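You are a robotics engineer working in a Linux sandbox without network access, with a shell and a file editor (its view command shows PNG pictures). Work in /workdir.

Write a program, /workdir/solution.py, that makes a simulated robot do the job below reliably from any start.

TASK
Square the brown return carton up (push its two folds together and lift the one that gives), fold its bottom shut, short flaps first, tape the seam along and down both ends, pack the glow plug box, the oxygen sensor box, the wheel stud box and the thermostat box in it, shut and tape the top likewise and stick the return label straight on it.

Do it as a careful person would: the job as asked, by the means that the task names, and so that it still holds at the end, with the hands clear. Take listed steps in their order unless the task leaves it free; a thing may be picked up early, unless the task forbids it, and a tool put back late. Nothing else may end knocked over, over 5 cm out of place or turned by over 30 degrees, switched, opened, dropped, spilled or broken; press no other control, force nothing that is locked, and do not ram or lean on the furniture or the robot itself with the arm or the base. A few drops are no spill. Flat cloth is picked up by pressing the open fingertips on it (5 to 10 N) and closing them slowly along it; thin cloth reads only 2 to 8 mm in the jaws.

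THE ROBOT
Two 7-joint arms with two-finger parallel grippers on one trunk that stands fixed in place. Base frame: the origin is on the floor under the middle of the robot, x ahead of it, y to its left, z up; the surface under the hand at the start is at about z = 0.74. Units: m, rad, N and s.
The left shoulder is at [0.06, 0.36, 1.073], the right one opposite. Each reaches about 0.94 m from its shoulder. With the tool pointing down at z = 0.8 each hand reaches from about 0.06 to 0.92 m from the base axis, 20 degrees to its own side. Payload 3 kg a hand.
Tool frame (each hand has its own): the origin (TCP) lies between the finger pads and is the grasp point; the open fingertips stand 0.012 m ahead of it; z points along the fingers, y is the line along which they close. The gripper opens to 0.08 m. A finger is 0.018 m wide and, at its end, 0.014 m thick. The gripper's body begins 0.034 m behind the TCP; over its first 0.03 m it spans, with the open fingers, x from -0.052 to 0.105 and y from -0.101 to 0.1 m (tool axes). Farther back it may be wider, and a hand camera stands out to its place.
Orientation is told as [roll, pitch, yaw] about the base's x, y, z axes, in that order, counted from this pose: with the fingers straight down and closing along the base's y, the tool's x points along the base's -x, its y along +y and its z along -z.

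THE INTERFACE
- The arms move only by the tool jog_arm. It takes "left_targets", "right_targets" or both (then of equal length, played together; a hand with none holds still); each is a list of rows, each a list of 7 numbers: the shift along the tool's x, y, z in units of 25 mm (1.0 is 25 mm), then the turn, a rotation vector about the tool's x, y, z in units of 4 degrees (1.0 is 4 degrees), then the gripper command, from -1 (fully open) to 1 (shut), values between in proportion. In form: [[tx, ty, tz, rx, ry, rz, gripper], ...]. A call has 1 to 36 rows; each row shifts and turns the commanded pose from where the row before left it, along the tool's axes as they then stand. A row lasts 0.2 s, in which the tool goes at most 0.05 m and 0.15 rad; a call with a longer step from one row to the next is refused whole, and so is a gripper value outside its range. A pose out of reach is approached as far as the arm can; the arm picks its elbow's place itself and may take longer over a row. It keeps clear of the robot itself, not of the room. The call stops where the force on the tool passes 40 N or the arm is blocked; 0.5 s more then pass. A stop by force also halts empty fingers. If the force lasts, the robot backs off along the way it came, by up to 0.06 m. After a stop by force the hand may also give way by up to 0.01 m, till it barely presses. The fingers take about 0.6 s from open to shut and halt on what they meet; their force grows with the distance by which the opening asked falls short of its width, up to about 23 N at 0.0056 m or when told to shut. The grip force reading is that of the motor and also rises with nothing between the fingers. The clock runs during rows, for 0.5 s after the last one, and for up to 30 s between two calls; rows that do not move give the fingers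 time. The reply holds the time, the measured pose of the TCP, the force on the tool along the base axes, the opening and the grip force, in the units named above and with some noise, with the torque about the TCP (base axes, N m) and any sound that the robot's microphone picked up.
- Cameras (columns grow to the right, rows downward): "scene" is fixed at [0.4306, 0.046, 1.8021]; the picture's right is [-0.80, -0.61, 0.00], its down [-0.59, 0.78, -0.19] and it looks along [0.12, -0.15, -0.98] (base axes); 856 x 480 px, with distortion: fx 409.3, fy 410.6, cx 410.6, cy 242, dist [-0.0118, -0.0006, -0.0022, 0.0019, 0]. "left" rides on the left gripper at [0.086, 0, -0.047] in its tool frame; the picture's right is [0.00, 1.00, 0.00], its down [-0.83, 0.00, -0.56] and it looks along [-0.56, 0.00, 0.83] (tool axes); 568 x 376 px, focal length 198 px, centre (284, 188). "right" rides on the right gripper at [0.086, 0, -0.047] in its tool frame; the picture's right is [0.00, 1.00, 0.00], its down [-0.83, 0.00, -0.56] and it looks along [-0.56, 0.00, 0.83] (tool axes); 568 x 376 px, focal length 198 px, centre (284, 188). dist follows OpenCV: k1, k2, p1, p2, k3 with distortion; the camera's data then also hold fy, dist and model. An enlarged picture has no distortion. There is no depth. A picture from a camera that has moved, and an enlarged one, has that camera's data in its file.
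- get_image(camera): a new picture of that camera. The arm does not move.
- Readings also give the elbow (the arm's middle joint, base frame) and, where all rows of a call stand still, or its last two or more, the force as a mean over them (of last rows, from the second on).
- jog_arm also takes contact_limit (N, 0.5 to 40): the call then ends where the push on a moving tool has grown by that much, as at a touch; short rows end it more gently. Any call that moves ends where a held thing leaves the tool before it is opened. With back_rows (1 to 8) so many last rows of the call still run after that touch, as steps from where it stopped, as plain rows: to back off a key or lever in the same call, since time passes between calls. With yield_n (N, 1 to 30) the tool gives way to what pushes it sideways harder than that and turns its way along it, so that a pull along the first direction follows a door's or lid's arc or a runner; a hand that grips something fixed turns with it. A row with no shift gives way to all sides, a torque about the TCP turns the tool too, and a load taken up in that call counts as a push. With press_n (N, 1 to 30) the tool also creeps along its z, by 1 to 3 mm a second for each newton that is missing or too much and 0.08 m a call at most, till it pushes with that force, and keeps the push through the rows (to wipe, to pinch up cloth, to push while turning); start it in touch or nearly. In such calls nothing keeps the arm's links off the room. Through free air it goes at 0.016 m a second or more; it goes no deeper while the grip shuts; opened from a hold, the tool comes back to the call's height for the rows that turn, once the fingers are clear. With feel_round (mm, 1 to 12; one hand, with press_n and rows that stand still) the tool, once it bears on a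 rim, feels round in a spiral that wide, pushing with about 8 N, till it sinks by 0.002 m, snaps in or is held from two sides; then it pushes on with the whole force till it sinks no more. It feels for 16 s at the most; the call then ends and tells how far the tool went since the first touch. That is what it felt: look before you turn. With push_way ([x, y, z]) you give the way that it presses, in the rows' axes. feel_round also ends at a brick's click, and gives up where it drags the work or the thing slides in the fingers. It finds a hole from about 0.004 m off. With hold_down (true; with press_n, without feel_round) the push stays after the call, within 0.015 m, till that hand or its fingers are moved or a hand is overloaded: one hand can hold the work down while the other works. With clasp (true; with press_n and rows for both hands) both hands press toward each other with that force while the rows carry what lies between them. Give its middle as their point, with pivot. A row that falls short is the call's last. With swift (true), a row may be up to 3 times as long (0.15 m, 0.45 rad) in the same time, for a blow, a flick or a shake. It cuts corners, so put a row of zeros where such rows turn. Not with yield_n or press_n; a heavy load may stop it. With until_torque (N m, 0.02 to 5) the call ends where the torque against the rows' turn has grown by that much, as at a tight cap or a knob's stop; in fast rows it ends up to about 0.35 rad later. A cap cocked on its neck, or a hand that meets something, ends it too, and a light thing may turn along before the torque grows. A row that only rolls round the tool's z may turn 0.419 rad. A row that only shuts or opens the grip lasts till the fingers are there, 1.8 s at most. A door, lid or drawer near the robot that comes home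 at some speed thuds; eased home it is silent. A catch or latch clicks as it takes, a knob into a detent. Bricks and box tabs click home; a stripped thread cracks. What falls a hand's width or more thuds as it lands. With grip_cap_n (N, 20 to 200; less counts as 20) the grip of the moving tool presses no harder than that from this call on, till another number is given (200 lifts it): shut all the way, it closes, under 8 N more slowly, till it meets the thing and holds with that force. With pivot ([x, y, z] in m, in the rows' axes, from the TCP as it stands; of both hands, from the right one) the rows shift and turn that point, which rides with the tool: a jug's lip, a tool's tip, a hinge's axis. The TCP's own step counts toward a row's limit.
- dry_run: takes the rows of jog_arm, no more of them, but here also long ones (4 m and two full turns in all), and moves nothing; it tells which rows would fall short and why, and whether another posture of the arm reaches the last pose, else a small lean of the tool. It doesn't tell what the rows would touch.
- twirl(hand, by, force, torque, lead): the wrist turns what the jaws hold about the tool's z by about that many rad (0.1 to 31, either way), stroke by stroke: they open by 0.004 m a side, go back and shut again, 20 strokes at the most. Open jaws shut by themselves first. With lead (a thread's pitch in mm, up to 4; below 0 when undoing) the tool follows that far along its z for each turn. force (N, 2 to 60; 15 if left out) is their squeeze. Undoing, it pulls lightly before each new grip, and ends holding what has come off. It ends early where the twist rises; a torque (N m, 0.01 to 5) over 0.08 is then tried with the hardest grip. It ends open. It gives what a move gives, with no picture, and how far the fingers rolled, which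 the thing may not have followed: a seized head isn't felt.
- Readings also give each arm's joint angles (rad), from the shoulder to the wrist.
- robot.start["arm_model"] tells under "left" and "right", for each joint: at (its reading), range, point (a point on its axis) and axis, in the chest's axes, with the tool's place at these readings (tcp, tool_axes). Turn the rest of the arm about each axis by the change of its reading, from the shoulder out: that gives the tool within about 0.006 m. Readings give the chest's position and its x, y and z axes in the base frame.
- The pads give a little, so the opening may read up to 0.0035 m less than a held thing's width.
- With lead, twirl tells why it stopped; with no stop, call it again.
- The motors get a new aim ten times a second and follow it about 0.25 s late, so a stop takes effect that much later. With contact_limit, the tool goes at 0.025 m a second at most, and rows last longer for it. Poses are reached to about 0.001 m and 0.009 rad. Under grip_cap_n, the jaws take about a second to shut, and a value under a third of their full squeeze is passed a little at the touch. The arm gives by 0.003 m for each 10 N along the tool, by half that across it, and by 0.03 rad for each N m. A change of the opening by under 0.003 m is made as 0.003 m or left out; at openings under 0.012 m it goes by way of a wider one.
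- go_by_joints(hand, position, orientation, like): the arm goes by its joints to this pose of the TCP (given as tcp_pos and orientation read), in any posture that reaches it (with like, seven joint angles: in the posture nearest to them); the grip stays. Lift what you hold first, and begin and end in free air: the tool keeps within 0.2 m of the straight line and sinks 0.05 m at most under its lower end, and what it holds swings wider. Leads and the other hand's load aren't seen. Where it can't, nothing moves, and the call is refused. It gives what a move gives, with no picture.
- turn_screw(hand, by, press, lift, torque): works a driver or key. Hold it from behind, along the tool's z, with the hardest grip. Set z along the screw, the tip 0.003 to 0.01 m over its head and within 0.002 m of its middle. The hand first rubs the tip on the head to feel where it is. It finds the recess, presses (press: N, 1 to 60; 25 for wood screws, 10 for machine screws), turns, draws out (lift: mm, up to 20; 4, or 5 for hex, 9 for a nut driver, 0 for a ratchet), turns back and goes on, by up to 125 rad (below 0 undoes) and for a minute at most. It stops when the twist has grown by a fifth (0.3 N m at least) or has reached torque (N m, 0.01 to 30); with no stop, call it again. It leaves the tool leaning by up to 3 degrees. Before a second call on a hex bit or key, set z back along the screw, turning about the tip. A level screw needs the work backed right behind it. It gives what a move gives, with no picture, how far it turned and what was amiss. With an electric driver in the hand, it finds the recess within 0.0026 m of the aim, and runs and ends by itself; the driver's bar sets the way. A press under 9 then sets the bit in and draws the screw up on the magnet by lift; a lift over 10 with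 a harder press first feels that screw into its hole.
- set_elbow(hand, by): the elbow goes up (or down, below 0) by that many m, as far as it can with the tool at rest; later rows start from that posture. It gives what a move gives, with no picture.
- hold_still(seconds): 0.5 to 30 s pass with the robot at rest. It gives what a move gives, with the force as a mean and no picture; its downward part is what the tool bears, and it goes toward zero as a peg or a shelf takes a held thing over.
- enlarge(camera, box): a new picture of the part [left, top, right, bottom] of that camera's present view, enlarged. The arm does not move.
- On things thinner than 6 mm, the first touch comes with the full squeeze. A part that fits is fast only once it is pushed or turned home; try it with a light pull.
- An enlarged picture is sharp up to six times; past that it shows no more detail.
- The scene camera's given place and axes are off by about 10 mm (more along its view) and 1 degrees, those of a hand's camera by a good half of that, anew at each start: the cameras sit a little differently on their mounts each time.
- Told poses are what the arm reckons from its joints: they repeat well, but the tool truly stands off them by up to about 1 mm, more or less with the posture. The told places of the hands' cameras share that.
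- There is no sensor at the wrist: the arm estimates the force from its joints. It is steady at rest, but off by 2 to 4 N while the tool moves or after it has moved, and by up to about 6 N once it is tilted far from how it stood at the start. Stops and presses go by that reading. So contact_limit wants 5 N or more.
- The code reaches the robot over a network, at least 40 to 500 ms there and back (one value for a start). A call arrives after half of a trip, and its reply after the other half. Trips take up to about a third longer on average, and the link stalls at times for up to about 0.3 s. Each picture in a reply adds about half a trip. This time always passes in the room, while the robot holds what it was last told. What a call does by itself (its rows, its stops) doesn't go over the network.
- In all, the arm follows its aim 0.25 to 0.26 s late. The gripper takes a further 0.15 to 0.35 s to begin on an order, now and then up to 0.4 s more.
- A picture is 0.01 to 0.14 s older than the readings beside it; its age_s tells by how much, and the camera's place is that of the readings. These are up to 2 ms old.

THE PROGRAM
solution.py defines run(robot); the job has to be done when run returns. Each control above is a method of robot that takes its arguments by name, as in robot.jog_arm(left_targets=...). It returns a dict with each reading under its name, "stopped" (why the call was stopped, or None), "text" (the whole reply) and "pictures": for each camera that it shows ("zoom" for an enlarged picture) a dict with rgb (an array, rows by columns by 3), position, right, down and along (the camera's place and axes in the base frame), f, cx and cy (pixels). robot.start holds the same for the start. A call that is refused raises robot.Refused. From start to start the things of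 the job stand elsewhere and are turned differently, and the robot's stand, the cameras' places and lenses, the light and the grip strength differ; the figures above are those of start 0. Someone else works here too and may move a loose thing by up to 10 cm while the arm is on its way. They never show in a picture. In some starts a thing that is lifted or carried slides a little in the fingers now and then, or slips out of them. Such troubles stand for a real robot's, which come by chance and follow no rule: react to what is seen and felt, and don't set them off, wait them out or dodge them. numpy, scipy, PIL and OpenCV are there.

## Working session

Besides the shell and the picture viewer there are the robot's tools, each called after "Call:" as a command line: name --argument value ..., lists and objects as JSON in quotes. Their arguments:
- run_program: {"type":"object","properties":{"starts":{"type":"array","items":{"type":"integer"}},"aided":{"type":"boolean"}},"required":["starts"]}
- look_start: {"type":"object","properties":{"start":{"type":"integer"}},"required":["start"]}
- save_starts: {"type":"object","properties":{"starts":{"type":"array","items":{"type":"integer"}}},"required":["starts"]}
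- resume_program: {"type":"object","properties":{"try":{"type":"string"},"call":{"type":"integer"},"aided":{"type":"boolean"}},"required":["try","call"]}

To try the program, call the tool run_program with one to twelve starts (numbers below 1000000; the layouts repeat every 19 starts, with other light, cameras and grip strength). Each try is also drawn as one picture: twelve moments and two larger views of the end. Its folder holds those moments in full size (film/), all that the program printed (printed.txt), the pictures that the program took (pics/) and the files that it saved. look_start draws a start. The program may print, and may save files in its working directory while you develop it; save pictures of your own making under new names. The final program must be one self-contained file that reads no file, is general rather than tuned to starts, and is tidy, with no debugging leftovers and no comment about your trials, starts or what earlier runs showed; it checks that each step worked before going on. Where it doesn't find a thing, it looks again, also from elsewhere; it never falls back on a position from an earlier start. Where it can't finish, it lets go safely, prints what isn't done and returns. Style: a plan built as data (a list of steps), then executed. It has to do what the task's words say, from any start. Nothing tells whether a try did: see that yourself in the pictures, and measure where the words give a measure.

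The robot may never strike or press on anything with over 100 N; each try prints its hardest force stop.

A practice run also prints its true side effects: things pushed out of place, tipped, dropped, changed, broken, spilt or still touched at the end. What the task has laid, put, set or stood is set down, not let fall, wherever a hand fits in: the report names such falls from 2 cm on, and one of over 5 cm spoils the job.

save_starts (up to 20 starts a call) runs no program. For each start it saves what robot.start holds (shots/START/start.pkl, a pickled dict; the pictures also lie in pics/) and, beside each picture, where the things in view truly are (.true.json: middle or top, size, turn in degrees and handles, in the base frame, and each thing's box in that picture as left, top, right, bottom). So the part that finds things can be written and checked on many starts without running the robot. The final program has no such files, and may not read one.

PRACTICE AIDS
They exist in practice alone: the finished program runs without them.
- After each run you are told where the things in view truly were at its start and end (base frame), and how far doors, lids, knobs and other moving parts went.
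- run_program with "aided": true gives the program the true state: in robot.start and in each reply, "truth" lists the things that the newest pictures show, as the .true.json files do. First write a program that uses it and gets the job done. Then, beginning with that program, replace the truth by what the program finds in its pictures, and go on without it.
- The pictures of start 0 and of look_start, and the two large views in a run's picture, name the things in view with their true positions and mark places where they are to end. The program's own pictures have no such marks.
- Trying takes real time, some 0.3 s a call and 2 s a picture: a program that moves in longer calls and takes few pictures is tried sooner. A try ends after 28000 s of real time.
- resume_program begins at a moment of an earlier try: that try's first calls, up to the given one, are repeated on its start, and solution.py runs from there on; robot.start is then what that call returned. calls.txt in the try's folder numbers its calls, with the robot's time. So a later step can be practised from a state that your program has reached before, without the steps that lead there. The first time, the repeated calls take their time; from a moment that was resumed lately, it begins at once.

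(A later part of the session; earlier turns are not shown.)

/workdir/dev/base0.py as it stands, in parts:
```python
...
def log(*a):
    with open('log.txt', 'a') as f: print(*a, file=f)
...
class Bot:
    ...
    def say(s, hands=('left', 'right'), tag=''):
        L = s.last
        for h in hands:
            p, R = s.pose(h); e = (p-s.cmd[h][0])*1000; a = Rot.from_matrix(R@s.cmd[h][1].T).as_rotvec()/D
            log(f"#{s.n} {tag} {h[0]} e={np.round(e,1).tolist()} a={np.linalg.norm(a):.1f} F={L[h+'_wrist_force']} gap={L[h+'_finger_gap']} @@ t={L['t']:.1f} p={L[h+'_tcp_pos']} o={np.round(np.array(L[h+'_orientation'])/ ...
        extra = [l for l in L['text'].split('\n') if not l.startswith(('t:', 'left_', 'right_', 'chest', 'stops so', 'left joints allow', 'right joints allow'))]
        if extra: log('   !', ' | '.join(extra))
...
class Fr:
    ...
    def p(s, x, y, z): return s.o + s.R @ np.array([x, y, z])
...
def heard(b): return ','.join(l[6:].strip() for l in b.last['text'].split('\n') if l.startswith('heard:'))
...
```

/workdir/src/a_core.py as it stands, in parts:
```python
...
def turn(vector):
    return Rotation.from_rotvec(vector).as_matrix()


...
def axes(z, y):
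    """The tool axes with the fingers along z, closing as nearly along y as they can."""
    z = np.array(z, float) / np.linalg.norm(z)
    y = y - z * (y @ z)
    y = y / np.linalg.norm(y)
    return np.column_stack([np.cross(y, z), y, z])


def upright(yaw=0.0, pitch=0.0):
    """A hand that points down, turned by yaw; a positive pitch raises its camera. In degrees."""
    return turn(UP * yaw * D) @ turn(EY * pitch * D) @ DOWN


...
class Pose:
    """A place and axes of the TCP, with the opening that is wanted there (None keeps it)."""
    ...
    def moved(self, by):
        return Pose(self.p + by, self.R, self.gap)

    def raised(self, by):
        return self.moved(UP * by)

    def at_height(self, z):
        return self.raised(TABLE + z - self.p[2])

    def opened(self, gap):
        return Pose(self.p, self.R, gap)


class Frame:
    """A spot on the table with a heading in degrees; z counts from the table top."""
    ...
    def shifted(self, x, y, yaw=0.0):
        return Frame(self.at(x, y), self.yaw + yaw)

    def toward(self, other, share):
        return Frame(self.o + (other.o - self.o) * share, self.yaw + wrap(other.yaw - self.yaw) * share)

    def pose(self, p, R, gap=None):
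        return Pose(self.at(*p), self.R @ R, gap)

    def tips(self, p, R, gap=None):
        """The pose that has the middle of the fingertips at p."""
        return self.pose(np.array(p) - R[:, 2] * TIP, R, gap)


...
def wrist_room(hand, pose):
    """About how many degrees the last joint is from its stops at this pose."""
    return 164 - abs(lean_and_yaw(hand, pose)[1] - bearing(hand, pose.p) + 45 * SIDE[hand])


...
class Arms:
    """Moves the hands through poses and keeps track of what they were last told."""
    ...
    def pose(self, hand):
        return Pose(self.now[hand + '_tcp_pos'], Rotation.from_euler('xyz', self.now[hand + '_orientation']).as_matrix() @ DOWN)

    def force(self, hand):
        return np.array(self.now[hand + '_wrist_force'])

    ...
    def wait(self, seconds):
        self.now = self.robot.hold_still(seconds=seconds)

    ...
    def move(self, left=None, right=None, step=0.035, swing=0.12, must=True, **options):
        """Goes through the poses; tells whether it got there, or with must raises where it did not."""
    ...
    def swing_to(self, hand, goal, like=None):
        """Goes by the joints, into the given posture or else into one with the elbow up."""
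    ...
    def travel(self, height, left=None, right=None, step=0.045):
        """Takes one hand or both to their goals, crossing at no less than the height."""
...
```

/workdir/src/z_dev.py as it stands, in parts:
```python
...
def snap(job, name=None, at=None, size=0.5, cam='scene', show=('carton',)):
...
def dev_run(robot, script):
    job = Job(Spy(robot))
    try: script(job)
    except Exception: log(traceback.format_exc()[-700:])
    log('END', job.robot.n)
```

```bash
cd /workdir/src; cat > b_1poses.py <<'EOF'
# ---------------------------------------------------------------- the things and the hand poses for them

LENGTH, WIDTH, FLAP = 0.124, 0.089, 0.086
MIDDLE_TO_FLAP_END, MIDDLE_TO_SHUT = 0.136, 0.0505
RIM = {'bottom': 0.1865, 'top': 0.103}
FLOOR = 0.008
SHIFT = 0.10
BOXES = {'glow plug box': (0.100, 0.042, 0.028), 'oxygen sensor box': (0.090, 0.050, 0.045),
         'wheel stud box': (0.050, 0.060, 0.040), 'thermostat box': (0.056, 0.056, 0.050)}
ROLLER, HANDLE, ROLLER_RADIUS = np.array([0.1415, -0.0505, 0.0]), np.array([-0.050, -0.017, -0.002]), 0.012
GUN_GRASP = upright(0, -20)
TAPING_POSTURE = [-1.83, 1.15, 1.49, 2.23, -1.85, -0.02, -2.02]


def sin(degrees):
    return np.sin(degrees * D)


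def cos(degrees):
    return np.cos(degrees * D)


def edge_pose(blank, hand, y, z, lean):
    """Shut fingers across the blank's length, their inner edge at (y, z), leaning outward."""
    R = upright(-90 * SIDE[hand], -lean)
    return blank.tips(np.array([0, y, z]) + R[:, 0] * 0.009, R, 0.0)


def squaring_poses(blank, angle, squeeze=0.0, below=0.008):
    """Both hands at the folds when the end walls have risen by the angle."""
    shift = -SHIFT * np.clip((angle - 20) / 60, 0, 1)
    lean = 8
    z = 0.018 * sin(lean) + 0.0015
    block = np.array([0.040 * cos(lean) - 0.058 * sin(lean), z + 0.058 * cos(lean) + 0.040 * sin(lean)])
    give = max(0, block[0] + 0.004 / sin(angle) - (block[1] - 0.004) / np.tan(angle * D)) if angle > 30 else 0
    left = edge_pose(blank, 'left', 0.121 + give - squeeze + shift, z, lean)
    right = edge_pose(blank, 'right', -0.122 - 0.17 * cos(angle) - 0.002 * sin(angle) + squeeze + shift,
                      0.004 + 0.17 * sin(angle) - below, np.interp(angle, [70, 95], [0, 10]))
    return left, right


def hook_pose(blank, angle, press):
    """The right hand on the risen fold: fingertips on the end wall, the gripper's body on the top wall."""
    lean = min(angle - 105, 20)
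    rise = min(0.058 * cos(lean) - 0.022 * sin(lean), 0.058 * cos(lean) - 0.043 * sin(lean))
    z = 0.008 + 0.17 * sin(angle) - rise - press
    return edge_pose(blank, 'right', -0.12 - 0.004 / sin(angle) - (z - 0.004) / np.tan(angle * D) - SHIFT, z, -lean)


def clasp_pose(carton, hand, x, z, swing, off):
    """Fingertips on an end wall, or off it by so much; the hand leans out and is swung about the seam."""
    side, lean = SIDE[hand], 44
    R = turn(EY * swing * D) @ axes([0, -side * sin(lean), -cos(lean)], side * EX)
    return carton.tips(np.array([x, side * (LENGTH + off), z]) + R[:, 0] * 0.009, R, 0.024)


def flap_pose(carton, hand, kind, rim, angle, radius, lean, gap=OPEN, face=1, along=0.0):
    """The hand's inner finger on a flap at this angle (0 upright, 90 shut), on its outer face or (face -1) its inner."""
    side = SIDE[hand]
    out = side * EY if kind == 'short' else -side * EX
    hinge = out * (LENGTH - 0.002) + UP * (rim - 0.0035) if kind == 'short' else out * (WIDTH - 0.002) + UP * rim + EY * along
    up, normal = UP * cos(angle) - out * sin(angle), face * (out * cos(angle) + UP * sin(angle))
    across = out * cos(lean) - UP * sin(lean)
    R = axes(-UP * cos(lean) - out * sin(lean), across * (side if kind == 'short' else -1))
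    finger = hinge + up * radius + normal * (0.002 + 0.007 * abs(normal @ across))
    return carton.tips(finger + across * (gap / 2 + 0.007), R, gap)


def long_flap_pose(carton, hand, rim, angle):
    return flap_pose(carton, hand, 'long', rim, angle, np.interp(angle, [0, 75], [0.058, 0.045]),
                     np.interp(angle, [-30, 50], [5, 30]), np.interp(angle, [-30, 0], [0.0, OPEN]))


def splay_pose(carton, hand, angle):
    return flap_pose(carton, hand, 'long', RIM['top'], angle, 0.062, np.interp(angle, [-50, 0], [0, 10]),
                     np.interp(angle, [-60, -20], [0.036, OPEN]), face=-1)


def seam_pose(carton, z, y=0.06, lean=25):
    """The open left hand with one fingertip on each long flap, leaning to the left."""
    return carton.tips([0, y, z + 0.009 * sin(lean)], upright(-90, -lean), OPEN)


def gun_pose(carton, y, z, tilt):
    """The right hand when the gun's roller is at (y, z) over the seam and its handle tilts to the left."""
    head, side = -(cos(tilt) * UP + sin(tilt) * EY), sin(tilt) * UP - cos(tilt) * EY
    G = np.column_stack([head, side, np.cross(head, side)])
    return carton.pose(np.array([0, y, z]) + G @ (HANDLE - ROLLER), G @ GUN_GRASP, 0.0)


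def label_pose(label, x, z, gap, tilt=40):
    """Fingers that close in the upright plane of the label's length, their tips at (x, z)."""
    return label.tips([x, 0, z], axes([cos(tilt), 0, -sin(tilt)], UP), gap)


EOF
cat > c_steps.py <<'EOF'
# ---------------------------------------------------------------- the steps

def park(job, *hands):
    job.arms.travel(0.36, **{hand: PARK[hand] for hand in hands or SIDE})


def both(make, values):
    return {hand: [make(hand, v) for v in values] for hand in SIDE}


def lifted(job, by, *hands):
    job.arms.move(**{hand: job.arms.aim[hand].raised(by) for hand in hands or SIDE})


def slide_blank(job, blank, goal):
    arms = job.arms
    def on(hand, frame, z):
        return edge_pose(frame, hand, 0.01 if hand == 'left' else -0.19, z + 0.0025, 8)
    arms.travel(0.18, **{hand: on(hand, blank, 0.03) for hand in SIDE})
    arms.move(**{hand: on(hand, blank, 0.004) for hand in SIDE}, step=0.008)
    say(job, 'press')
    arms.move(**both(lambda hand, k: on(hand, blank.toward(goal, k), 0.004), (0.25, 0.5, 0.75, 1)), step=0.012, swing=0.04)
    say(job, 'slid')
    lifted(job, 0.06)


def square_up(job, blank):
    arms = job.arms
    left, right = squaring_poses(blank, 2, -0.008)
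    arms.travel(0.08, left=left.raised(0.03), right=right.raised(0.03))
    arms.move(left, right.at_height(0.014), step=0.01)
    for stages, step in ((((2, 0.015), (3, 0.015), (4, 0.015), (6, 0.012), (8, 0.009), (12, 0.006), (16, 0.004), (22, 0.003), (30, 0.002)), 0.004),
                         (((40, 0.001), (50, 0), (60, 0), (70, 0), (80, 0), (88, 0, 0.01), (95, 0, 0.012)), 0.01)):
        arms.move(*map(list, zip(*(squaring_poses(blank, *stage) for stage in stages))), step=step)
        say(job, 'raised'); snap(job)
    for press in (-0.03, -0.008, -0.004, -0.001, 0.002, 0.005):
        arms.move(right=hook_pose(blank, 95, press), step=0.004)
        say(job, f'hook{press}')
        if arms.force('right')[2] > 8:
            break
    away = arms.aim['left'].moved(blank.R @ [0, 0.05, 0.05])
    arms.move(left=[away, away.moved(blank.R @ [0, 0.17, 0.15])], step=0.025)
    arms.move(right=[hook_pose(blank, angle, press) for angle in (105, 115, 125, 135, 143, 150)], step=0.012)
    say(job, 'over'); snap(job)
    arms.wait(6)
    arms.move(right=[hook_pose(blank, angle, press - 0.003) for angle in (140, 125, 115, 105, 95)] + [hook_pose(blank, 85, -0.012)], step=0.015)
    arms.move(right=arms.aim['right'].moved(blank.R @ [0, -0.06, 0.03]))
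    job.carton = blank.shifted(0, -SHIFT)


def tumble(job, below, ahead, point, swing):
    """Clasps the end walls and rolls the carton a quarter turn away from the robot, onto the station."""
    arms, start = job.arms, job.carton
    def at(hand, angle, off, lift=0.0):
        x, _, z = turn(EY * angle * D) @ [point[0], 0, point[1]] + UP * (below * cos(angle) + ahead * sin(angle) + lift)
        return clasp_pose(start.toward(job.station, angle / 90), hand, x, z, swing + angle, off)
    arms.travel(0.24, **{hand: at(hand, 0, 0.04, 0.06) for hand in SIDE})
    arms.move(**both(lambda hand, off: at(hand, 0, off), (0.025,)))
    arms.move(**both(lambda hand, off: at(hand, 0, off), (0.004, -0.004)), step=0.005)
    say(job, 'clasp'); snap(job)
    arms.move(**both(lambda hand, angle: at(hand, angle, -0.004, 0.005), range(0, 91, 15)), step=0.012, swing=0.07)
    say(job, 'rolled'); snap(job)
    arms.move(**both(lambda hand, lift: at(hand, 90, -0.004, lift), (-0.002,)), step=0.003)
    say(job, 'down')
    arms.move(**both(lambda hand, off: at(hand, 90, off, -0.001), (0.003, 0.012)), step=0.005)
    arms.move(**both(lambda hand, lift: at(hand, 90, 0.05, lift), (0.05,)))
    job.carton = job.station
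    snap(job)


def fold_short_flaps(job, end, depth, seconds):
    arms, rim = job.arms, RIM[end]
    def at(hand, angle):
        return flap_pose(job.carton, hand, 'short', rim, angle, np.interp(angle, [0, 90, 130], [0.055, 0.042, 0.036]), 28)
    arms.travel(rim + 0.14, **{hand: at(hand, -25).raised(0.06) for hand in SIDE})
    arms.move(**both(at, (-25,)), step=0.025)
    arms.move(**both(at, (-10, 5, 20, 40, 60, 75, 90, 102, (102 + depth) / 2, depth)), step=0.01)
    say(job, 'short'); snap(job)
    arms.wait(seconds)
    arms.move(**both(at, (depth - 15, 95, 75, 55)), step=0.01)
    arms.move(**{hand: at(hand, 55).moved(job.carton.R @ [0, 0.03 * side, 0.09]) for hand, side in SIDE.items()})
    snap(job)


def fold_long_flaps(job, end):
    arms, rim = job.arms, RIM[end]
    def at(hand, angle):
        return long_flap_pose(job.carton, hand, rim, angle)
    arms.travel(rim + 0.15, **{hand: at(hand, -25).raised(0.06) for hand in SIDE})
    arms.move(**both(at, (-25,)), step=0.025)
    arms.move(**both(at, (-10, 5, 20, 40, 60, 75, 90)), step=0.01)
    say(job, 'long'); snap(job)
    arms.wait(8)
    arms.move(**both(at, (70, 45, 35)), step=0.012)
    lifted(job, 0.07)
    snap(job)


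def take_gun(job, gun):
    arms = job.arms
    grasp = gun.pose(HANDLE + UP * 0.029, GUN_GRASP, 0.056)
    arms.travel(0.22, right=grasp.raised(0.05))
    arms.move(right=grasp, step=0.012)
    arms.move(right=grasp.opened(0.0))
    arms.move(right=grasp.opened(0.0).raised(0.03), step=0.008)
    say(job, 'gun', ['right'])
    arms.move(right=grasp.opened(0.0).raised(0.25), step=0.025)
    job.gun_grasp = grasp


def tape(job, end):
    arms, carton, rim = job.arms, job.carton, RIM[end]
    top, wall = rim + ROLLER_RADIUS, LENGTH + ROLLER_RADIUS
    def roll(*way, step=0.006):
        arms.move(right=[gun_pose(carton, *w) for w in way], step=step, swing=0.07)
        say(job, f'{np.round(way[-1], 3).tolist()} rips={arms.heard.count("rip")}', ['right'])
    arms.travel(rim + 0.13, left=seam_pose(carton, rim + 0.08))
    arms.move(left=seam_pose(carton, rim - 0.007), step=0.008)
    say(job, 'hold', ['left']); snap(job)
    arms.swing_to('right', gun_pose(carton, -0.20, 0.24, -30), TAPING_POSTURE)
    snap(job, show=('gun',)); log('RESUME', job.robot.n)
    roll((-wall - 0.03, rim + 0.02, -50), (-wall - 0.012, rim - 0.042, -50), step=0.02)
    roll((-wall + 0.006, rim - 0.042, -50), step=0.004)
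    roll((-wall + 0.006, rim - 0.006, -50))
    roll((-wall - 0.003, rim + 0.002, -50), (-wall + 0.004, top + 0.004, -25), (-0.117, top + 0.004, 10))
    roll((-0.117, top - 0.005, 10), (-0.01, top - 0.005, 10))
    arms.move(left=seam_pose(carton, rim + 0.04), step=0.012)
    arms.travel(0.0, left=PARK['left'].moved([0.15, -0.1, 0.05]))
    snap(job)
    roll((0.117, top - 0.005, 10))
    roll((0.120, top + 0.004, 10), (wall - 0.002, top + 0.002, 40), (wall + 0.005, rim + 0.002, 70))
    log('RESUME', job.robot.n)
    pin = carton.tips([0.04, 0.02, rim], upright(180), OPEN)
    arms.travel(rim + 0.24, left=pin.raised(0.02))
    arms.move(left=pin.raised(-0.006), step=0.006)
    say(job, 'pin', ['left'])
    roll((wall + 0.003, rim - 0.008, 70), (wall - 0.006, rim - 0.010, 70), step=0.004)
    roll((wall - 0.006, rim - 0.045, 70))
    log('RESUME', job.robot.n)
    roll((wall + 0.02, rim - 0.045, 70), (wall + 0.12, rim - 0.02, 70), step=0.012)
    snap(job, end + '_taped', carton.at(0, 0, rim), 0.45)
    arms.move(left=pin.raised(0.24), step=0.03)
    park(job, 'left')
    roll((wall + 0.08, rim + 0.10, 45), (0.0, rim + 0.10, 10), (-0.20, 0.24, -30), step=0.035)


def put_gun_back(job):
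    arms, grasp = job.arms, job.gun_grasp
    arms.swing_to('right', grasp.raised(0.25))
    arms.move(right=grasp.opened(0.0).raised(0.02), step=0.025)
    arms.move(right=grasp.opened(0.0), step=0.004)
    say(job, 'gun down', ['right'])
    arms.move(right=grasp)
    arms.move(right=grasp.raised(0.12))
    snap(job, show=('gun',))


def splay(job):
    arms = job.arms
    def at(hand, angle):
        return splay_pose(job.carton, hand, angle)
    arms.travel(0.25, **{hand: at(hand, 15).raised(0.06) for hand in SIDE})
    arms.move(**both(at, (15,)), step=0.02)
    arms.move(**both(at, (0, -15, -30, -45, -60, -72)), step=0.01)
    say(job, 'splay'); snap(job)
    arms.wait(2)
    arms.move(**both(at, (-55, -35, -20)), step=0.012)
    lifted(job, 0.08)
    snap(job)


class Job:
    def __init__(self, robot):
        self.robot = robot
        self.arms = Arms(robot)
        self.station = self.carton = self.gun_grasp = None
EOF
cat > t1.py <<'EOF'
def tframe(job, name, dyaw=0):
    t = job.robot.truth[name]; return Frame(t['centre'], t['yaw']+dyaw)
def shift_box(job, name, xy):
    A = job.arms; f = tframe(job, name); h = BOXES[name][2]
    g = f.pose([0, 0, h-0.005], upright(0 if wrist_room('left', f.pose([0, 0, 0], upright())) > 60 else 180), OPEN)
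    A.travel(0.15, left=g.raised(0.06)); A.move(left=g, step=0.02); A.move(left=g.opened(0))
    to = Pose([*xy, g.p[2]+0.001], upright(), 0)
    A.travel(0.13, left=to.raised(0.02)); A.move(left=to, step=0.008); A.move(left=to.opened(OPEN)); lifted(job, 0.08, 'left')
def script(job):
    job.station = Frame([0.595, -0.175], 10)
    shift_box(job, 'wheel stud box', (0.56, 0.30)); shift_box(job, 'glow plug box', (0.68, 0.14))
    blank = tframe(job, 'carton', 90); goal = job.station.shifted(0.0, 0.04)
    slide_blank(job, blank, goal); job.carton = goal; snap(job, show=('carton', 'box'))
    square_up(job, goal); snap(job)
    log('RESUME', job.robot.n)
    tumble(job, WIDTH, MIDDLE_TO_FLAP_END, (0, 0.015), -45)
    log('RESUME', job.robot.n)
    fold_short_flaps(job, 'bottom', 150, 10)
    fold_long_flaps(job, 'bottom')
    park(job, 'right')
    log('RESUME', job.robot.n)
def run(robot): dev_run(robot, script)
EOF
./B t1.py
```

```text
(no output)
```

Call:
run_program --starts '[12]' --aided true

```text
start 12: the program ran to its end; ended at 6 s after 4 calls; force stops 1, the hardest at 40 N; side effects: pr label feed is still touched; picture: runs/034_start12/film.png
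truly, at the start (base frame, m): brown return carton middle [0.596, -0.26, 0.742], turned -98.0 degrees; glow plug box middle [0.579, 0.056, 0.754], turned -21.0 degrees; brown return carton inside top [0.552, -0.253, 0.828], turned -98.0 degrees; oxygen sensor box middle [0.533, 0.187, 0.762], turned 28.0 degrees; wheel stud box middle [0.679, -0.04, 0.76], turned 98.0 degrees; thermostat box middle [0.667, 0.234, 0.765], turned -20.0 degrees; return label middle [0.792, 0.004, 0.815], turned -116.0 degrees; brown return carton left wall middle [0.601, -0.225, 0.749], turned to 2.0 degrees (shut 90.0, open 0.0); brown return carton left bottom flap middle [0.512, -0.212, 0.749], turned to 0.0 degrees (shut 90.0, open 0.0); brown return carton front bottom flap middle [0.503, -0.246, 0.742], turned to 0.0 degrees (shut 90.0, open 0.0); brown return carton back wall middle [0.571, -0.428, 0.752], turned to 178.0 degrees (shut 90.0, open 0.0); brown return carton back bottom flap middle [0.479, -0.414, 0.752], turned to 0.0 degrees (shut 90.0, open 0.0); brown return carton left top flap middle [0.69, -0.238, 0.749], turned to 0.0 degrees (shut 90.0, open 0.0); brown return carton front top flap middle [0.689, -0.274, 0.742], turned to 0.0 degrees (shut 90.0, open 0.0); brown return carton back top flap middle [0.664, -0.442, 0.752], turned to 0.0 degrees (shut 90.0, open 0.0); label feeder middle [0.815, -0.007, 0.777], turned -116.0 degrees
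truly, at the end (base frame, m): brown return carton middle [0.596, -0.26, 0.742], turned -98.0 degrees; glow plug box middle [0.579, 0.056, 0.754], turned -21.0 degrees; brown return carton inside top [0.552, -0.253, 0.828], turned -98.0 degrees; oxygen sensor box middle [0.533, 0.187, 0.762], turned 28.0 degrees; wheel stud box middle [0.679, -0.04, 0.76], turned 98.0 degrees; thermostat box middle [0.667, 0.234, 0.765], turned -20.0 degrees; return label middle [0.792, 0.004, 0.815], turned -116.0 degrees; label feeder middle [0.815, -0.007, 0.777], turned -116.0 degrees; brown return carton left top flap middle [0.69, -0.238, 0.749], turned to 0.0 degrees (shut 90.0, open 0.0); brown return carton left wall middle [0.601, -0.225, 0.749], turned to 2.0 degrees (shut 90.0, open 0.0); brown return carton front top flap middle [0.689, -0.274, 0.742], turned to 0.0 degrees (shut 90.0, open 0.0); brown return carton left bottom flap middle [0.512, -0.212, 0.749], turned to 0.0 degrees (shut 90.0, open 0.0); brown return carton front bottom flap middle [0.503, -0.246, 0.742], turned to 0.0 degrees (shut 90.0, open 0.0); brown return carton back wall middle [0.571, -0.428, 0.752], turned to 178.0 degrees (shut 90.0, open 0.0); brown return carton back bottom flap middle [0.479, -0.414, 0.752], turned to 0.0 degrees (shut 90.0, open 0.0); brown return carton back top flap middle [0.664, -0.442, 0.752], turned to 0.0 degrees (shut 90.0, open 0.0)
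truly, parts that move: brown return carton left wall turns from 90 (shut) to 0 (open) degrees: 2 at the start, 2 to 2 on the way, 2 at the end; brown return carton left bottom flap turns from 90 (shut) to 0 (open) degrees: 0 at the start, 0 to 0 on the way, 0 at the end; brown return carton front bottom flap turns from 90 (shut) to 0 (open) degrees: 0 at the start, 0 to 0 on the way, 0 at the end; brown return carton back wall turns from 90 (shut) to 0 (open) degrees: 178 at the start, 178 to 178 on the way, 178 at the end; brown return carton back bottom flap turns from 90 (shut) to 0 (open) degrees: 0 at the start, 0 to 0 on the way, 0 at the end; brown return carton left top flap turns from 90 (shut) to 0 (open) degrees: 0 at the start, 0 to 0 on the way, 0 at the end; brown return carton front top flap turns from 90 (shut) to 0 (open) degrees: 0 at the start, 0 to 0 on the way, 0 at the end; brown return carton back top flap turns from 90 (shut) to 0 (open) degrees: 0 at the start, 0 to 0 on the way, 0 at the end
```

```bash
cd /workdir/dev; ./L
```

```text
#4   !jog_arm stopped in row 3 (left hand): the force on the tool passed its limit at 40 N (the readings are from after the stop); the commanded pose is now the measured one
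~~~~~~^^^^^
  File "solution.py", line 557, in script
    shift_box(job, 'wheel stud box', (0.56, 0.30)); shift_box(job, 'glow plug box', (0.68, 0.14))
    ~~~~~~~~~^^^^^^^^^^^^^^^^^^^^^^^^^^^^^^^^^^^^^
  File "solution.py", line 552, in shift_box
    A.travel(0.15, left=g.raised(0.06)); A.move(left=g, step=0.02); A.move(left=g.opened(0))
                                         ~~~~~~^^^^^^^^^^^^^^^^^^^
  File "solution.py", line 185, in move
    raise Trouble('a move was cut short: ' + why)
<run_path>.Trouble: a move was cut short: stopped in row 3 (left hand): the force on the tool passed its limit at 40 N (the readings are from after the stop); the commanded pose is now the measured one

END 4
```

```bash
cd /workdir; ls; ls src dev; cat src/B
```

```text
dev
pics
runs
shots
solution.py
src
start0
view
dev:
L
M
aik.py
base0.py
e1.py
e10.py
e11.py
e12.py
e13.py
e14.py
e15.py
e2.py
e3.py
e3b.py
e4.py
e5.py
e6.py
e7.py
e8.py
e9.py
fold.py
gun.py
kin.py
layouts.py
mont.py
ortho.py
s1.py
sq.py
tum.py

src:
B
a_core.py
b_1poses.py
c_steps.py
t1.py
z_dev.py
#!/bin/bash
# build: B [dev script ...]
cd /workdir/src; cat a_core.py b_*.py c_*.py z_dev.py "$@" > ../solution.py; python3 -c "import ast;ast.parse(open('/workdir/solution.py').read())"
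```

```bash
cd /workdir/src; cat a_core.py b_1poses.py
```

```text
import cv2
import numpy as np
from scipy.optimize import least_squares, minimize
from scipy.spatial.transform import Rotation

# ---------------------------------------------------------------- geometry

D = np.pi / 180
TABLE = 0.74
EX, EY, UP = np.eye(3)
DOWN = np.diag([-1.0, 1.0, -1.0])
SIDE = {'left': 1, 'right': -1}
TIP = 0.012
OPEN = 0.08


class Trouble(Exception):
    """A step could not be done."""


def turn(vector):
    return Rotation.from_rotvec(vector).as_matrix()


def rotvec(matrix):
    return Rotation.from_matrix(matrix).as_rotvec()


def axes(z, y):
    """The tool axes with the fingers along z, closing as nearly along y as they can."""
    z = np.array(z, float) / np.linalg.norm(z)
    y = y - z * (y @ z)
    y = y / np.linalg.norm(y)
    return np.column_stack([np.cross(y, z), y, z])


def upright(yaw=0.0, pitch=0.0):
    """A hand that points down, turned by yaw; a positive pitch raises its camera. In degrees."""
    return turn(UP * yaw * D) @ turn(EY * pitch * D) @ DOWN


def wrap(angle, period=360.0):
    return (angle + period / 2) % period - period / 2


class Pose:
    """A place and axes of the TCP, with the opening that is wanted there (None keeps it)."""

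    def __init__(self, p, R, gap=None):
        self.p, self.R, self.gap = np.array(p, float), R, gap

    def moved(self, by):
        return Pose(self.p + by, self.R, self.gap)

    def raised(self, by):
        return self.moved(UP * by)

    def at_height(self, z):
        return self.raised(TABLE + z - self.p[2])

    def opened(self, gap):
        return Pose(self.p, self.R, gap)


class Frame:
    """A spot on the table with a heading in degrees; z counts from the table top."""

    def __init__(self, xy, yaw):
        self.o, self.yaw, self.R = np.array([xy[0], xy[1], TABLE]), yaw, turn(UP * yaw * D)

    def at(self, x, y, z=0.0):
        return self.o + self.R @ [x, y, z]

    def local(self, points):
        return (points - self.o) @ self.R

    def shifted(self, x, y, yaw=0.0):
        return Frame(self.at(x, y), self.yaw + yaw)

    def toward(self, other, share):
        return Frame(self.o + (other.o - self.o) * share, self.yaw + wrap(other.yaw - self.yaw) * share)

    def pose(self, p, R, gap=None):
        return Pose(self.at(*p), self.R @ R, gap)

    def tips(self, p, R, gap=None):
        """The pose that has the middle of the fingertips at p."""
        return self.pose(np.array(p) - R[:, 2] * TIP, R, gap)


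# ---------------------------------------------------------------- the arms

SHOULDER = {hand: np.array([0.06, 0.36 * side, 1.073]) for hand, side in SIDE.items()}
PARK = {hand: Pose([0.36, 0.56 * side, 1.12], upright(), OPEN) for hand, side in SIDE.items()}


def bearing(hand, p):
    """The direction of p from the shoulder, in degrees."""
    d = p - SHOULDER[hand]
    return np.arctan2(d[1], d[0]) / D


def lean_and_yaw(hand, pose):
    """A pose's lean off straight down, and its yaw within the turn that the wrist has."""
    lean = np.cross(-UP, pose.R[:, 2])
    lean *= np.arccos(np.clip(-pose.R[2, 2], -1, 1)) / (np.linalg.norm(lean) + 1e-12)
    flat = turn(-lean) @ pose.R @ DOWN
    middle = bearing(hand, pose.p) - 45 * SIDE[hand]
    return lean, middle + wrap(np.arctan2(flat[1, 0], flat[0, 0]) / D - middle)


def wrist_room(hand, pose):
    """About how many degrees the last joint is from its stops at this pose."""
    return 164 - abs(lean_and_yaw(hand, pose)[1] - bearing(hand, pose.p) + 45 * SIDE[hand])


def reach_room(hand, pose):
    """About how far the pose is inside the arm's reach."""
    d = pose.p - pose.R[:, 2] * 0.207 - SHOULDER[hand]
    along = d @ pose.R[:, 2]
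    return 0.719 - np.hypot(along, np.sqrt(max(0.0, d @ d - along ** 2)) - 0.088)


class Arms:
    """Moves the hands through poses and keeps track of what they were last told."""

    def __init__(self, robot):
        self.robot = robot
        self.now = robot.hold_still(seconds=0.5)
        self.aim = {hand: self.pose(hand).opened(0.0 if self.now[hand + '_gripper_force'] > 5 else self.gap(hand)) for hand in SIDE}
        self.heard = ''

    def pose(self, hand):
        return Pose(self.now[hand + '_tcp_pos'], Rotation.from_euler('xyz', self.now[hand + '_orientation']).as_matrix() @ DOWN)

    def force(self, hand):
        return np.array(self.now[hand + '_wrist_force'])

    def gap(self, hand):
        return self.now[hand + '_finger_gap']

    def wait(self, seconds):
        self.now = self.robot.hold_still(seconds=seconds)

    def resync(self):
        self.aim = {hand: self.pose(hand).opened(self.aim[hand].gap) for hand in SIDE}

    def rows(self, ways, step, swing):
        """The rows that take the hands through their ways together, and the aims at the end."""
        rows, aims = {hand: [] for hand in ways}, {hand: self.aim[hand] for hand in ways}
        for goals in zip(*ways.values()):
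            legs = {hand: (goal.p - aims[hand].p, rotvec(aims[hand].R.T @ goal.R)) for hand, goal in zip(ways, goals)}
            count = max(1, *(int(np.ceil(max(np.linalg.norm(d) / step, np.linalg.norm(r) / swing))) for d, r in legs.values()))
            for hand, goal in zip(ways, goals):
                (d, r), start = legs[hand], aims[hand]
                gap = start.gap if goal.gap is None else goal.gap
                for k in range(count):
                    shift = (start.R @ turn(r * k / count)).T @ d / count
                    rows[hand].append([*map(float, shift / 0.025), *map(float, r / count / (4 * D)), float(np.clip(1 - gap / 0.04, -1, 1))])
                aims[hand] = goal.opened(gap)
        return rows, aims

    def reaches(self, **ways):
        rows, _ = self.rows(ways, 1.0, 2.0)
        try:
            return 'every row is in reach' in self.robot.dry_run(**{hand + '_targets': r for hand, r in rows.items()})['text']
        except self.robot.Refused:
            return False

    def move(self, left=None, right=None, step=0.035, swing=0.12, must=True, **options):
        """Goes through the poses; tells whether it got there, or with must raises where it did not."""
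        ways = {hand: way if isinstance(way, list) else [way] for hand, way in (('left', left), ('right', right)) if way}
        rows, aims = self.rows(ways, step, swing)
        self.heard = ''
        for first in range(0, len(next(iter(rows.values()))), 36):
            self.now = self.robot.jog_arm(**{hand + '_targets': r[first:first + 36] for hand, r in rows.items()}, **options)
            lines = self.now['text'].split('\n')
            self.heard += ' '.join(line[6:] for line in lines if line.startswith('heard:'))
            why = self.now['stopped'] or next((line for line in lines if 'out of reach' in line), None)
            if why:
                for hand, r in rows.items():
                    self.aim[hand] = self.aim[hand].opened((1 - r[min(first + 35, len(r) - 1)][6]) * 0.04)
                self.resync()
                if must:
                    raise Trouble('a move was cut short: ' + why)
                return False
        self.aim.update(aims)
        return True

    def arc(self, hand, goal, height):
        """Poses that lead up, over at the height and down to the goal, turning the way the wrist can."""
        start = self.aim[hand]
        top = max(TABLE + height, min(start.p[2], goal.p[2]))
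        ends = [pose.raised(max(0.0, top - pose.p[2])) for pose in (start, goal)]
        (lean0, yaw0), (lean1, yaw1) = (lean_and_yaw(hand, pose) for pose in ends)
        way = [ends[0].opened(None)]
        for k in np.linspace(0, 1, 5)[1:]:
            R = turn(lean0 + (lean1 - lean0) * k) @ upright(yaw0 + (yaw1 - yaw0) * k)
            way.append(Pose(ends[0].p + (ends[1].p - ends[0].p) * k, R, goal.gap))
        return way + [goal]

    def swing_to(self, hand, goal, like=None):
        """Goes by the joints, into the given posture or else into one with the elbow up."""
        if like is None:
            side, heading = -SIDE[hand], bearing(hand, goal.p)
            like = [side * heading * D, 0.3, 0.0, 2.0, 0.0, 0.85, side * (heading - lean_and_yaw(hand, goal)[1]) * D]
        angles = Rotation.from_matrix(goal.R @ DOWN).as_euler('xyz')
        self.now = self.robot.go_by_joints(hand=hand, position=goal.p.tolist(), orientation=angles.tolist(), like=list(map(float, like)))
        if self.now['stopped']:
            self.resync()
            raise Trouble('a swing was cut short: ' + self.now['stopped'])
        self.aim[hand] = goal.opened(self.aim[hand].gap)

    def travel(self, height, left=None, right=None, step=0.045):
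        """Takes one hand or both to their goals, crossing at no less than the height."""
        ways = {hand: self.arc(hand, goal, height) for hand, goal in (('left', left), ('right', right)) if goal}
        if self.reaches(**ways):
            return self.move(**ways, step=step, swing=0.14)
        for hand, way in ways.items():
            if self.reaches(**{hand: way}):
                self.move(**{hand: way}, step=step, swing=0.14)
            else:
                self.move(**{hand: way[0].raised(0.05)}, step=step, must=False)
                self.swing_to(hand, way[-2].raised(0.05))
                self.move(**{hand: way[-2:]}, step=step)


# ---------------------------------------------------------------- the things and the hand poses for them

LENGTH, WIDTH, FLAP = 0.124, 0.089, 0.086
MIDDLE_TO_FLAP_END, MIDDLE_TO_SHUT = 0.136, 0.0505
RIM = {'bottom': 0.1865, 'top': 0.103}
FLOOR = 0.008
SHIFT = 0.10
BOXES = {'glow plug box': (0.100, 0.042, 0.028), 'oxygen sensor box': (0.090, 0.050, 0.045),
         'wheel stud box': (0.050, 0.060, 0.040), 'thermostat box': (0.056, 0.056, 0.050)}
ROLLER, HANDLE, ROLLER_RADIUS = np.array([0.1415, -0.0505, 0.0]), np.array([-0.050, -0.017, -0.002]), 0.012
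GUN_GRASP = upright(0, -20)
TAPING_POSTURE = [-1.83, 1.15, 1.49, 2.23, -1.85, -0.02, -2.02]


def sin(degrees):
    return np.sin(degrees * D)


def cos(degrees):
    return np.cos(degrees * D)


def edge_pose(blank, hand, y, z, lean):
    """Shut fingers across the blank's length, their inner edge at (y, z), leaning outward."""
    R = upright(-90 * SIDE[hand], -lean)
    return blank.tips(np.array([0, y, z]) + R[:, 0] * 0.009, R, 0.0)


def squaring_poses(blank, angle, squeeze=0.0, below=0.008):
    """Both hands at the folds when the end walls have risen by the angle."""
    shift = -SHIFT * np.clip((angle - 20) / 60, 0, 1)
    lean = 8
    z = 0.018 * sin(lean) + 0.0015
    block = np.array([0.040 * cos(lean) - 0.058 * sin(lean), z + 0.058 * cos(lean) + 0.040 * sin(lean)])
    give = max(0, block[0] + 0.004 / sin(angle) - (block[1] - 0.004) / np.tan(angle * D)) if angle > 30 else 0
    left = edge_pose(blank, 'left', 0.121 + give - squeeze + shift, z, lean)
    right = edge_pose(blank, 'right', -0.122 - 0.17 * cos(angle) - 0.002 * sin(angle) + squeeze + shift,
                      0.004 + 0.17 * sin(angle) - below, np.interp(angle, [70, 95], [0, 10]))
    return left, right


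def hook_pose(blank, angle, press):
    """The right hand on the risen fold: fingertips on the end wall, the gripper's body on the top wall."""
    lean = min(angle - 105, 20)
    rise = min(0.058 * cos(lean) - 0.022 * sin(lean), 0.058 * cos(lean) - 0.043 * sin(lean))
    z = 0.008 + 0.17 * sin(angle) - rise - press
    return edge_pose(blank, 'right', -0.12 - 0.004 / sin(angle) - (z - 0.004) / np.tan(angle * D) - SHIFT, z, -lean)


def clasp_pose(carton, hand, x, z, swing, off):
    """Fingertips on an end wall, or off it by so much; the hand leans out and is swung about the seam."""
    side, lean = SIDE[hand], 44
    R = turn(EY * swing * D) @ axes([0, -side * sin(lean), -cos(lean)], side * EX)
    return carton.tips(np.array([x, side * (LENGTH + off), z]) + R[:, 0] * 0.009, R, 0.024)


def flap_pose(carton, hand, kind, rim, angle, radius, lean, gap=OPEN, face=1, along=0.0):
    """The hand's inner finger on a flap at this angle (0 upright, 90 shut), on its outer face or (face -1) its inner."""
    side = SIDE[hand]
    out = side * EY if kind == 'short' else -side * EX
    hinge = out * (LENGTH - 0.002) + UP * (rim - 0.0035) if kind == 'short' else out * (WIDTH - 0.002) + UP * rim + EY * along
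    up, normal = UP * cos(angle) - out * sin(angle), face * (out * cos(angle) + UP * sin(angle))
    across = out * cos(lean) - UP * sin(lean)
    R = axes(-UP * cos(lean) - out * sin(lean), across * (side if kind == 'short' else -1))
    finger = hinge + up * radius + normal * (0.002 + 0.007 * abs(normal @ across))
    return carton.tips(finger + across * (gap / 2 + 0.007), R, gap)


def long_flap_pose(carton, hand, rim, angle):
    return flap_pose(carton, hand, 'long', rim, angle, np.interp(angle, [0, 75], [0.058, 0.045]),
                     np.interp(angle, [-30, 50], [5, 30]), np.interp(angle, [-30, 0], [0.0, OPEN]))


def splay_pose(carton, hand, angle):
    return flap_pose(carton, hand, 'long', RIM['top'], angle, 0.062, np.interp(angle, [-50, 0], [0, 10]),
                     np.interp(angle, [-60, -20], [0.036, OPEN]), face=-1)


def seam_pose(carton, z, y=0.06, lean=25):
    """The open left hand with one fingertip on each long flap, leaning to the left."""
    return carton.tips([0, y, z + 0.009 * sin(lean)], upright(-90, -lean), OPEN)


def gun_pose(carton, y, z, tilt):
    """The right hand when the gun's roller is at (y, z) over the seam and its handle tilts to the left."""
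    head, side = -(cos(tilt) * UP + sin(tilt) * EY), sin(tilt) * UP - cos(tilt) * EY
    G = np.column_stack([head, side, np.cross(head, side)])
    return carton.pose(np.array([0, y, z]) + G @ (HANDLE - ROLLER), G @ GUN_GRASP, 0.0)


def label_pose(label, x, z, gap, tilt=40):
    """Fingers that close in the upright plane of the label's length, their tips at (x, z)."""
    return label.tips([x, 0, z], axes([cos(tilt), 0, -sin(tilt)], UP), gap)
```

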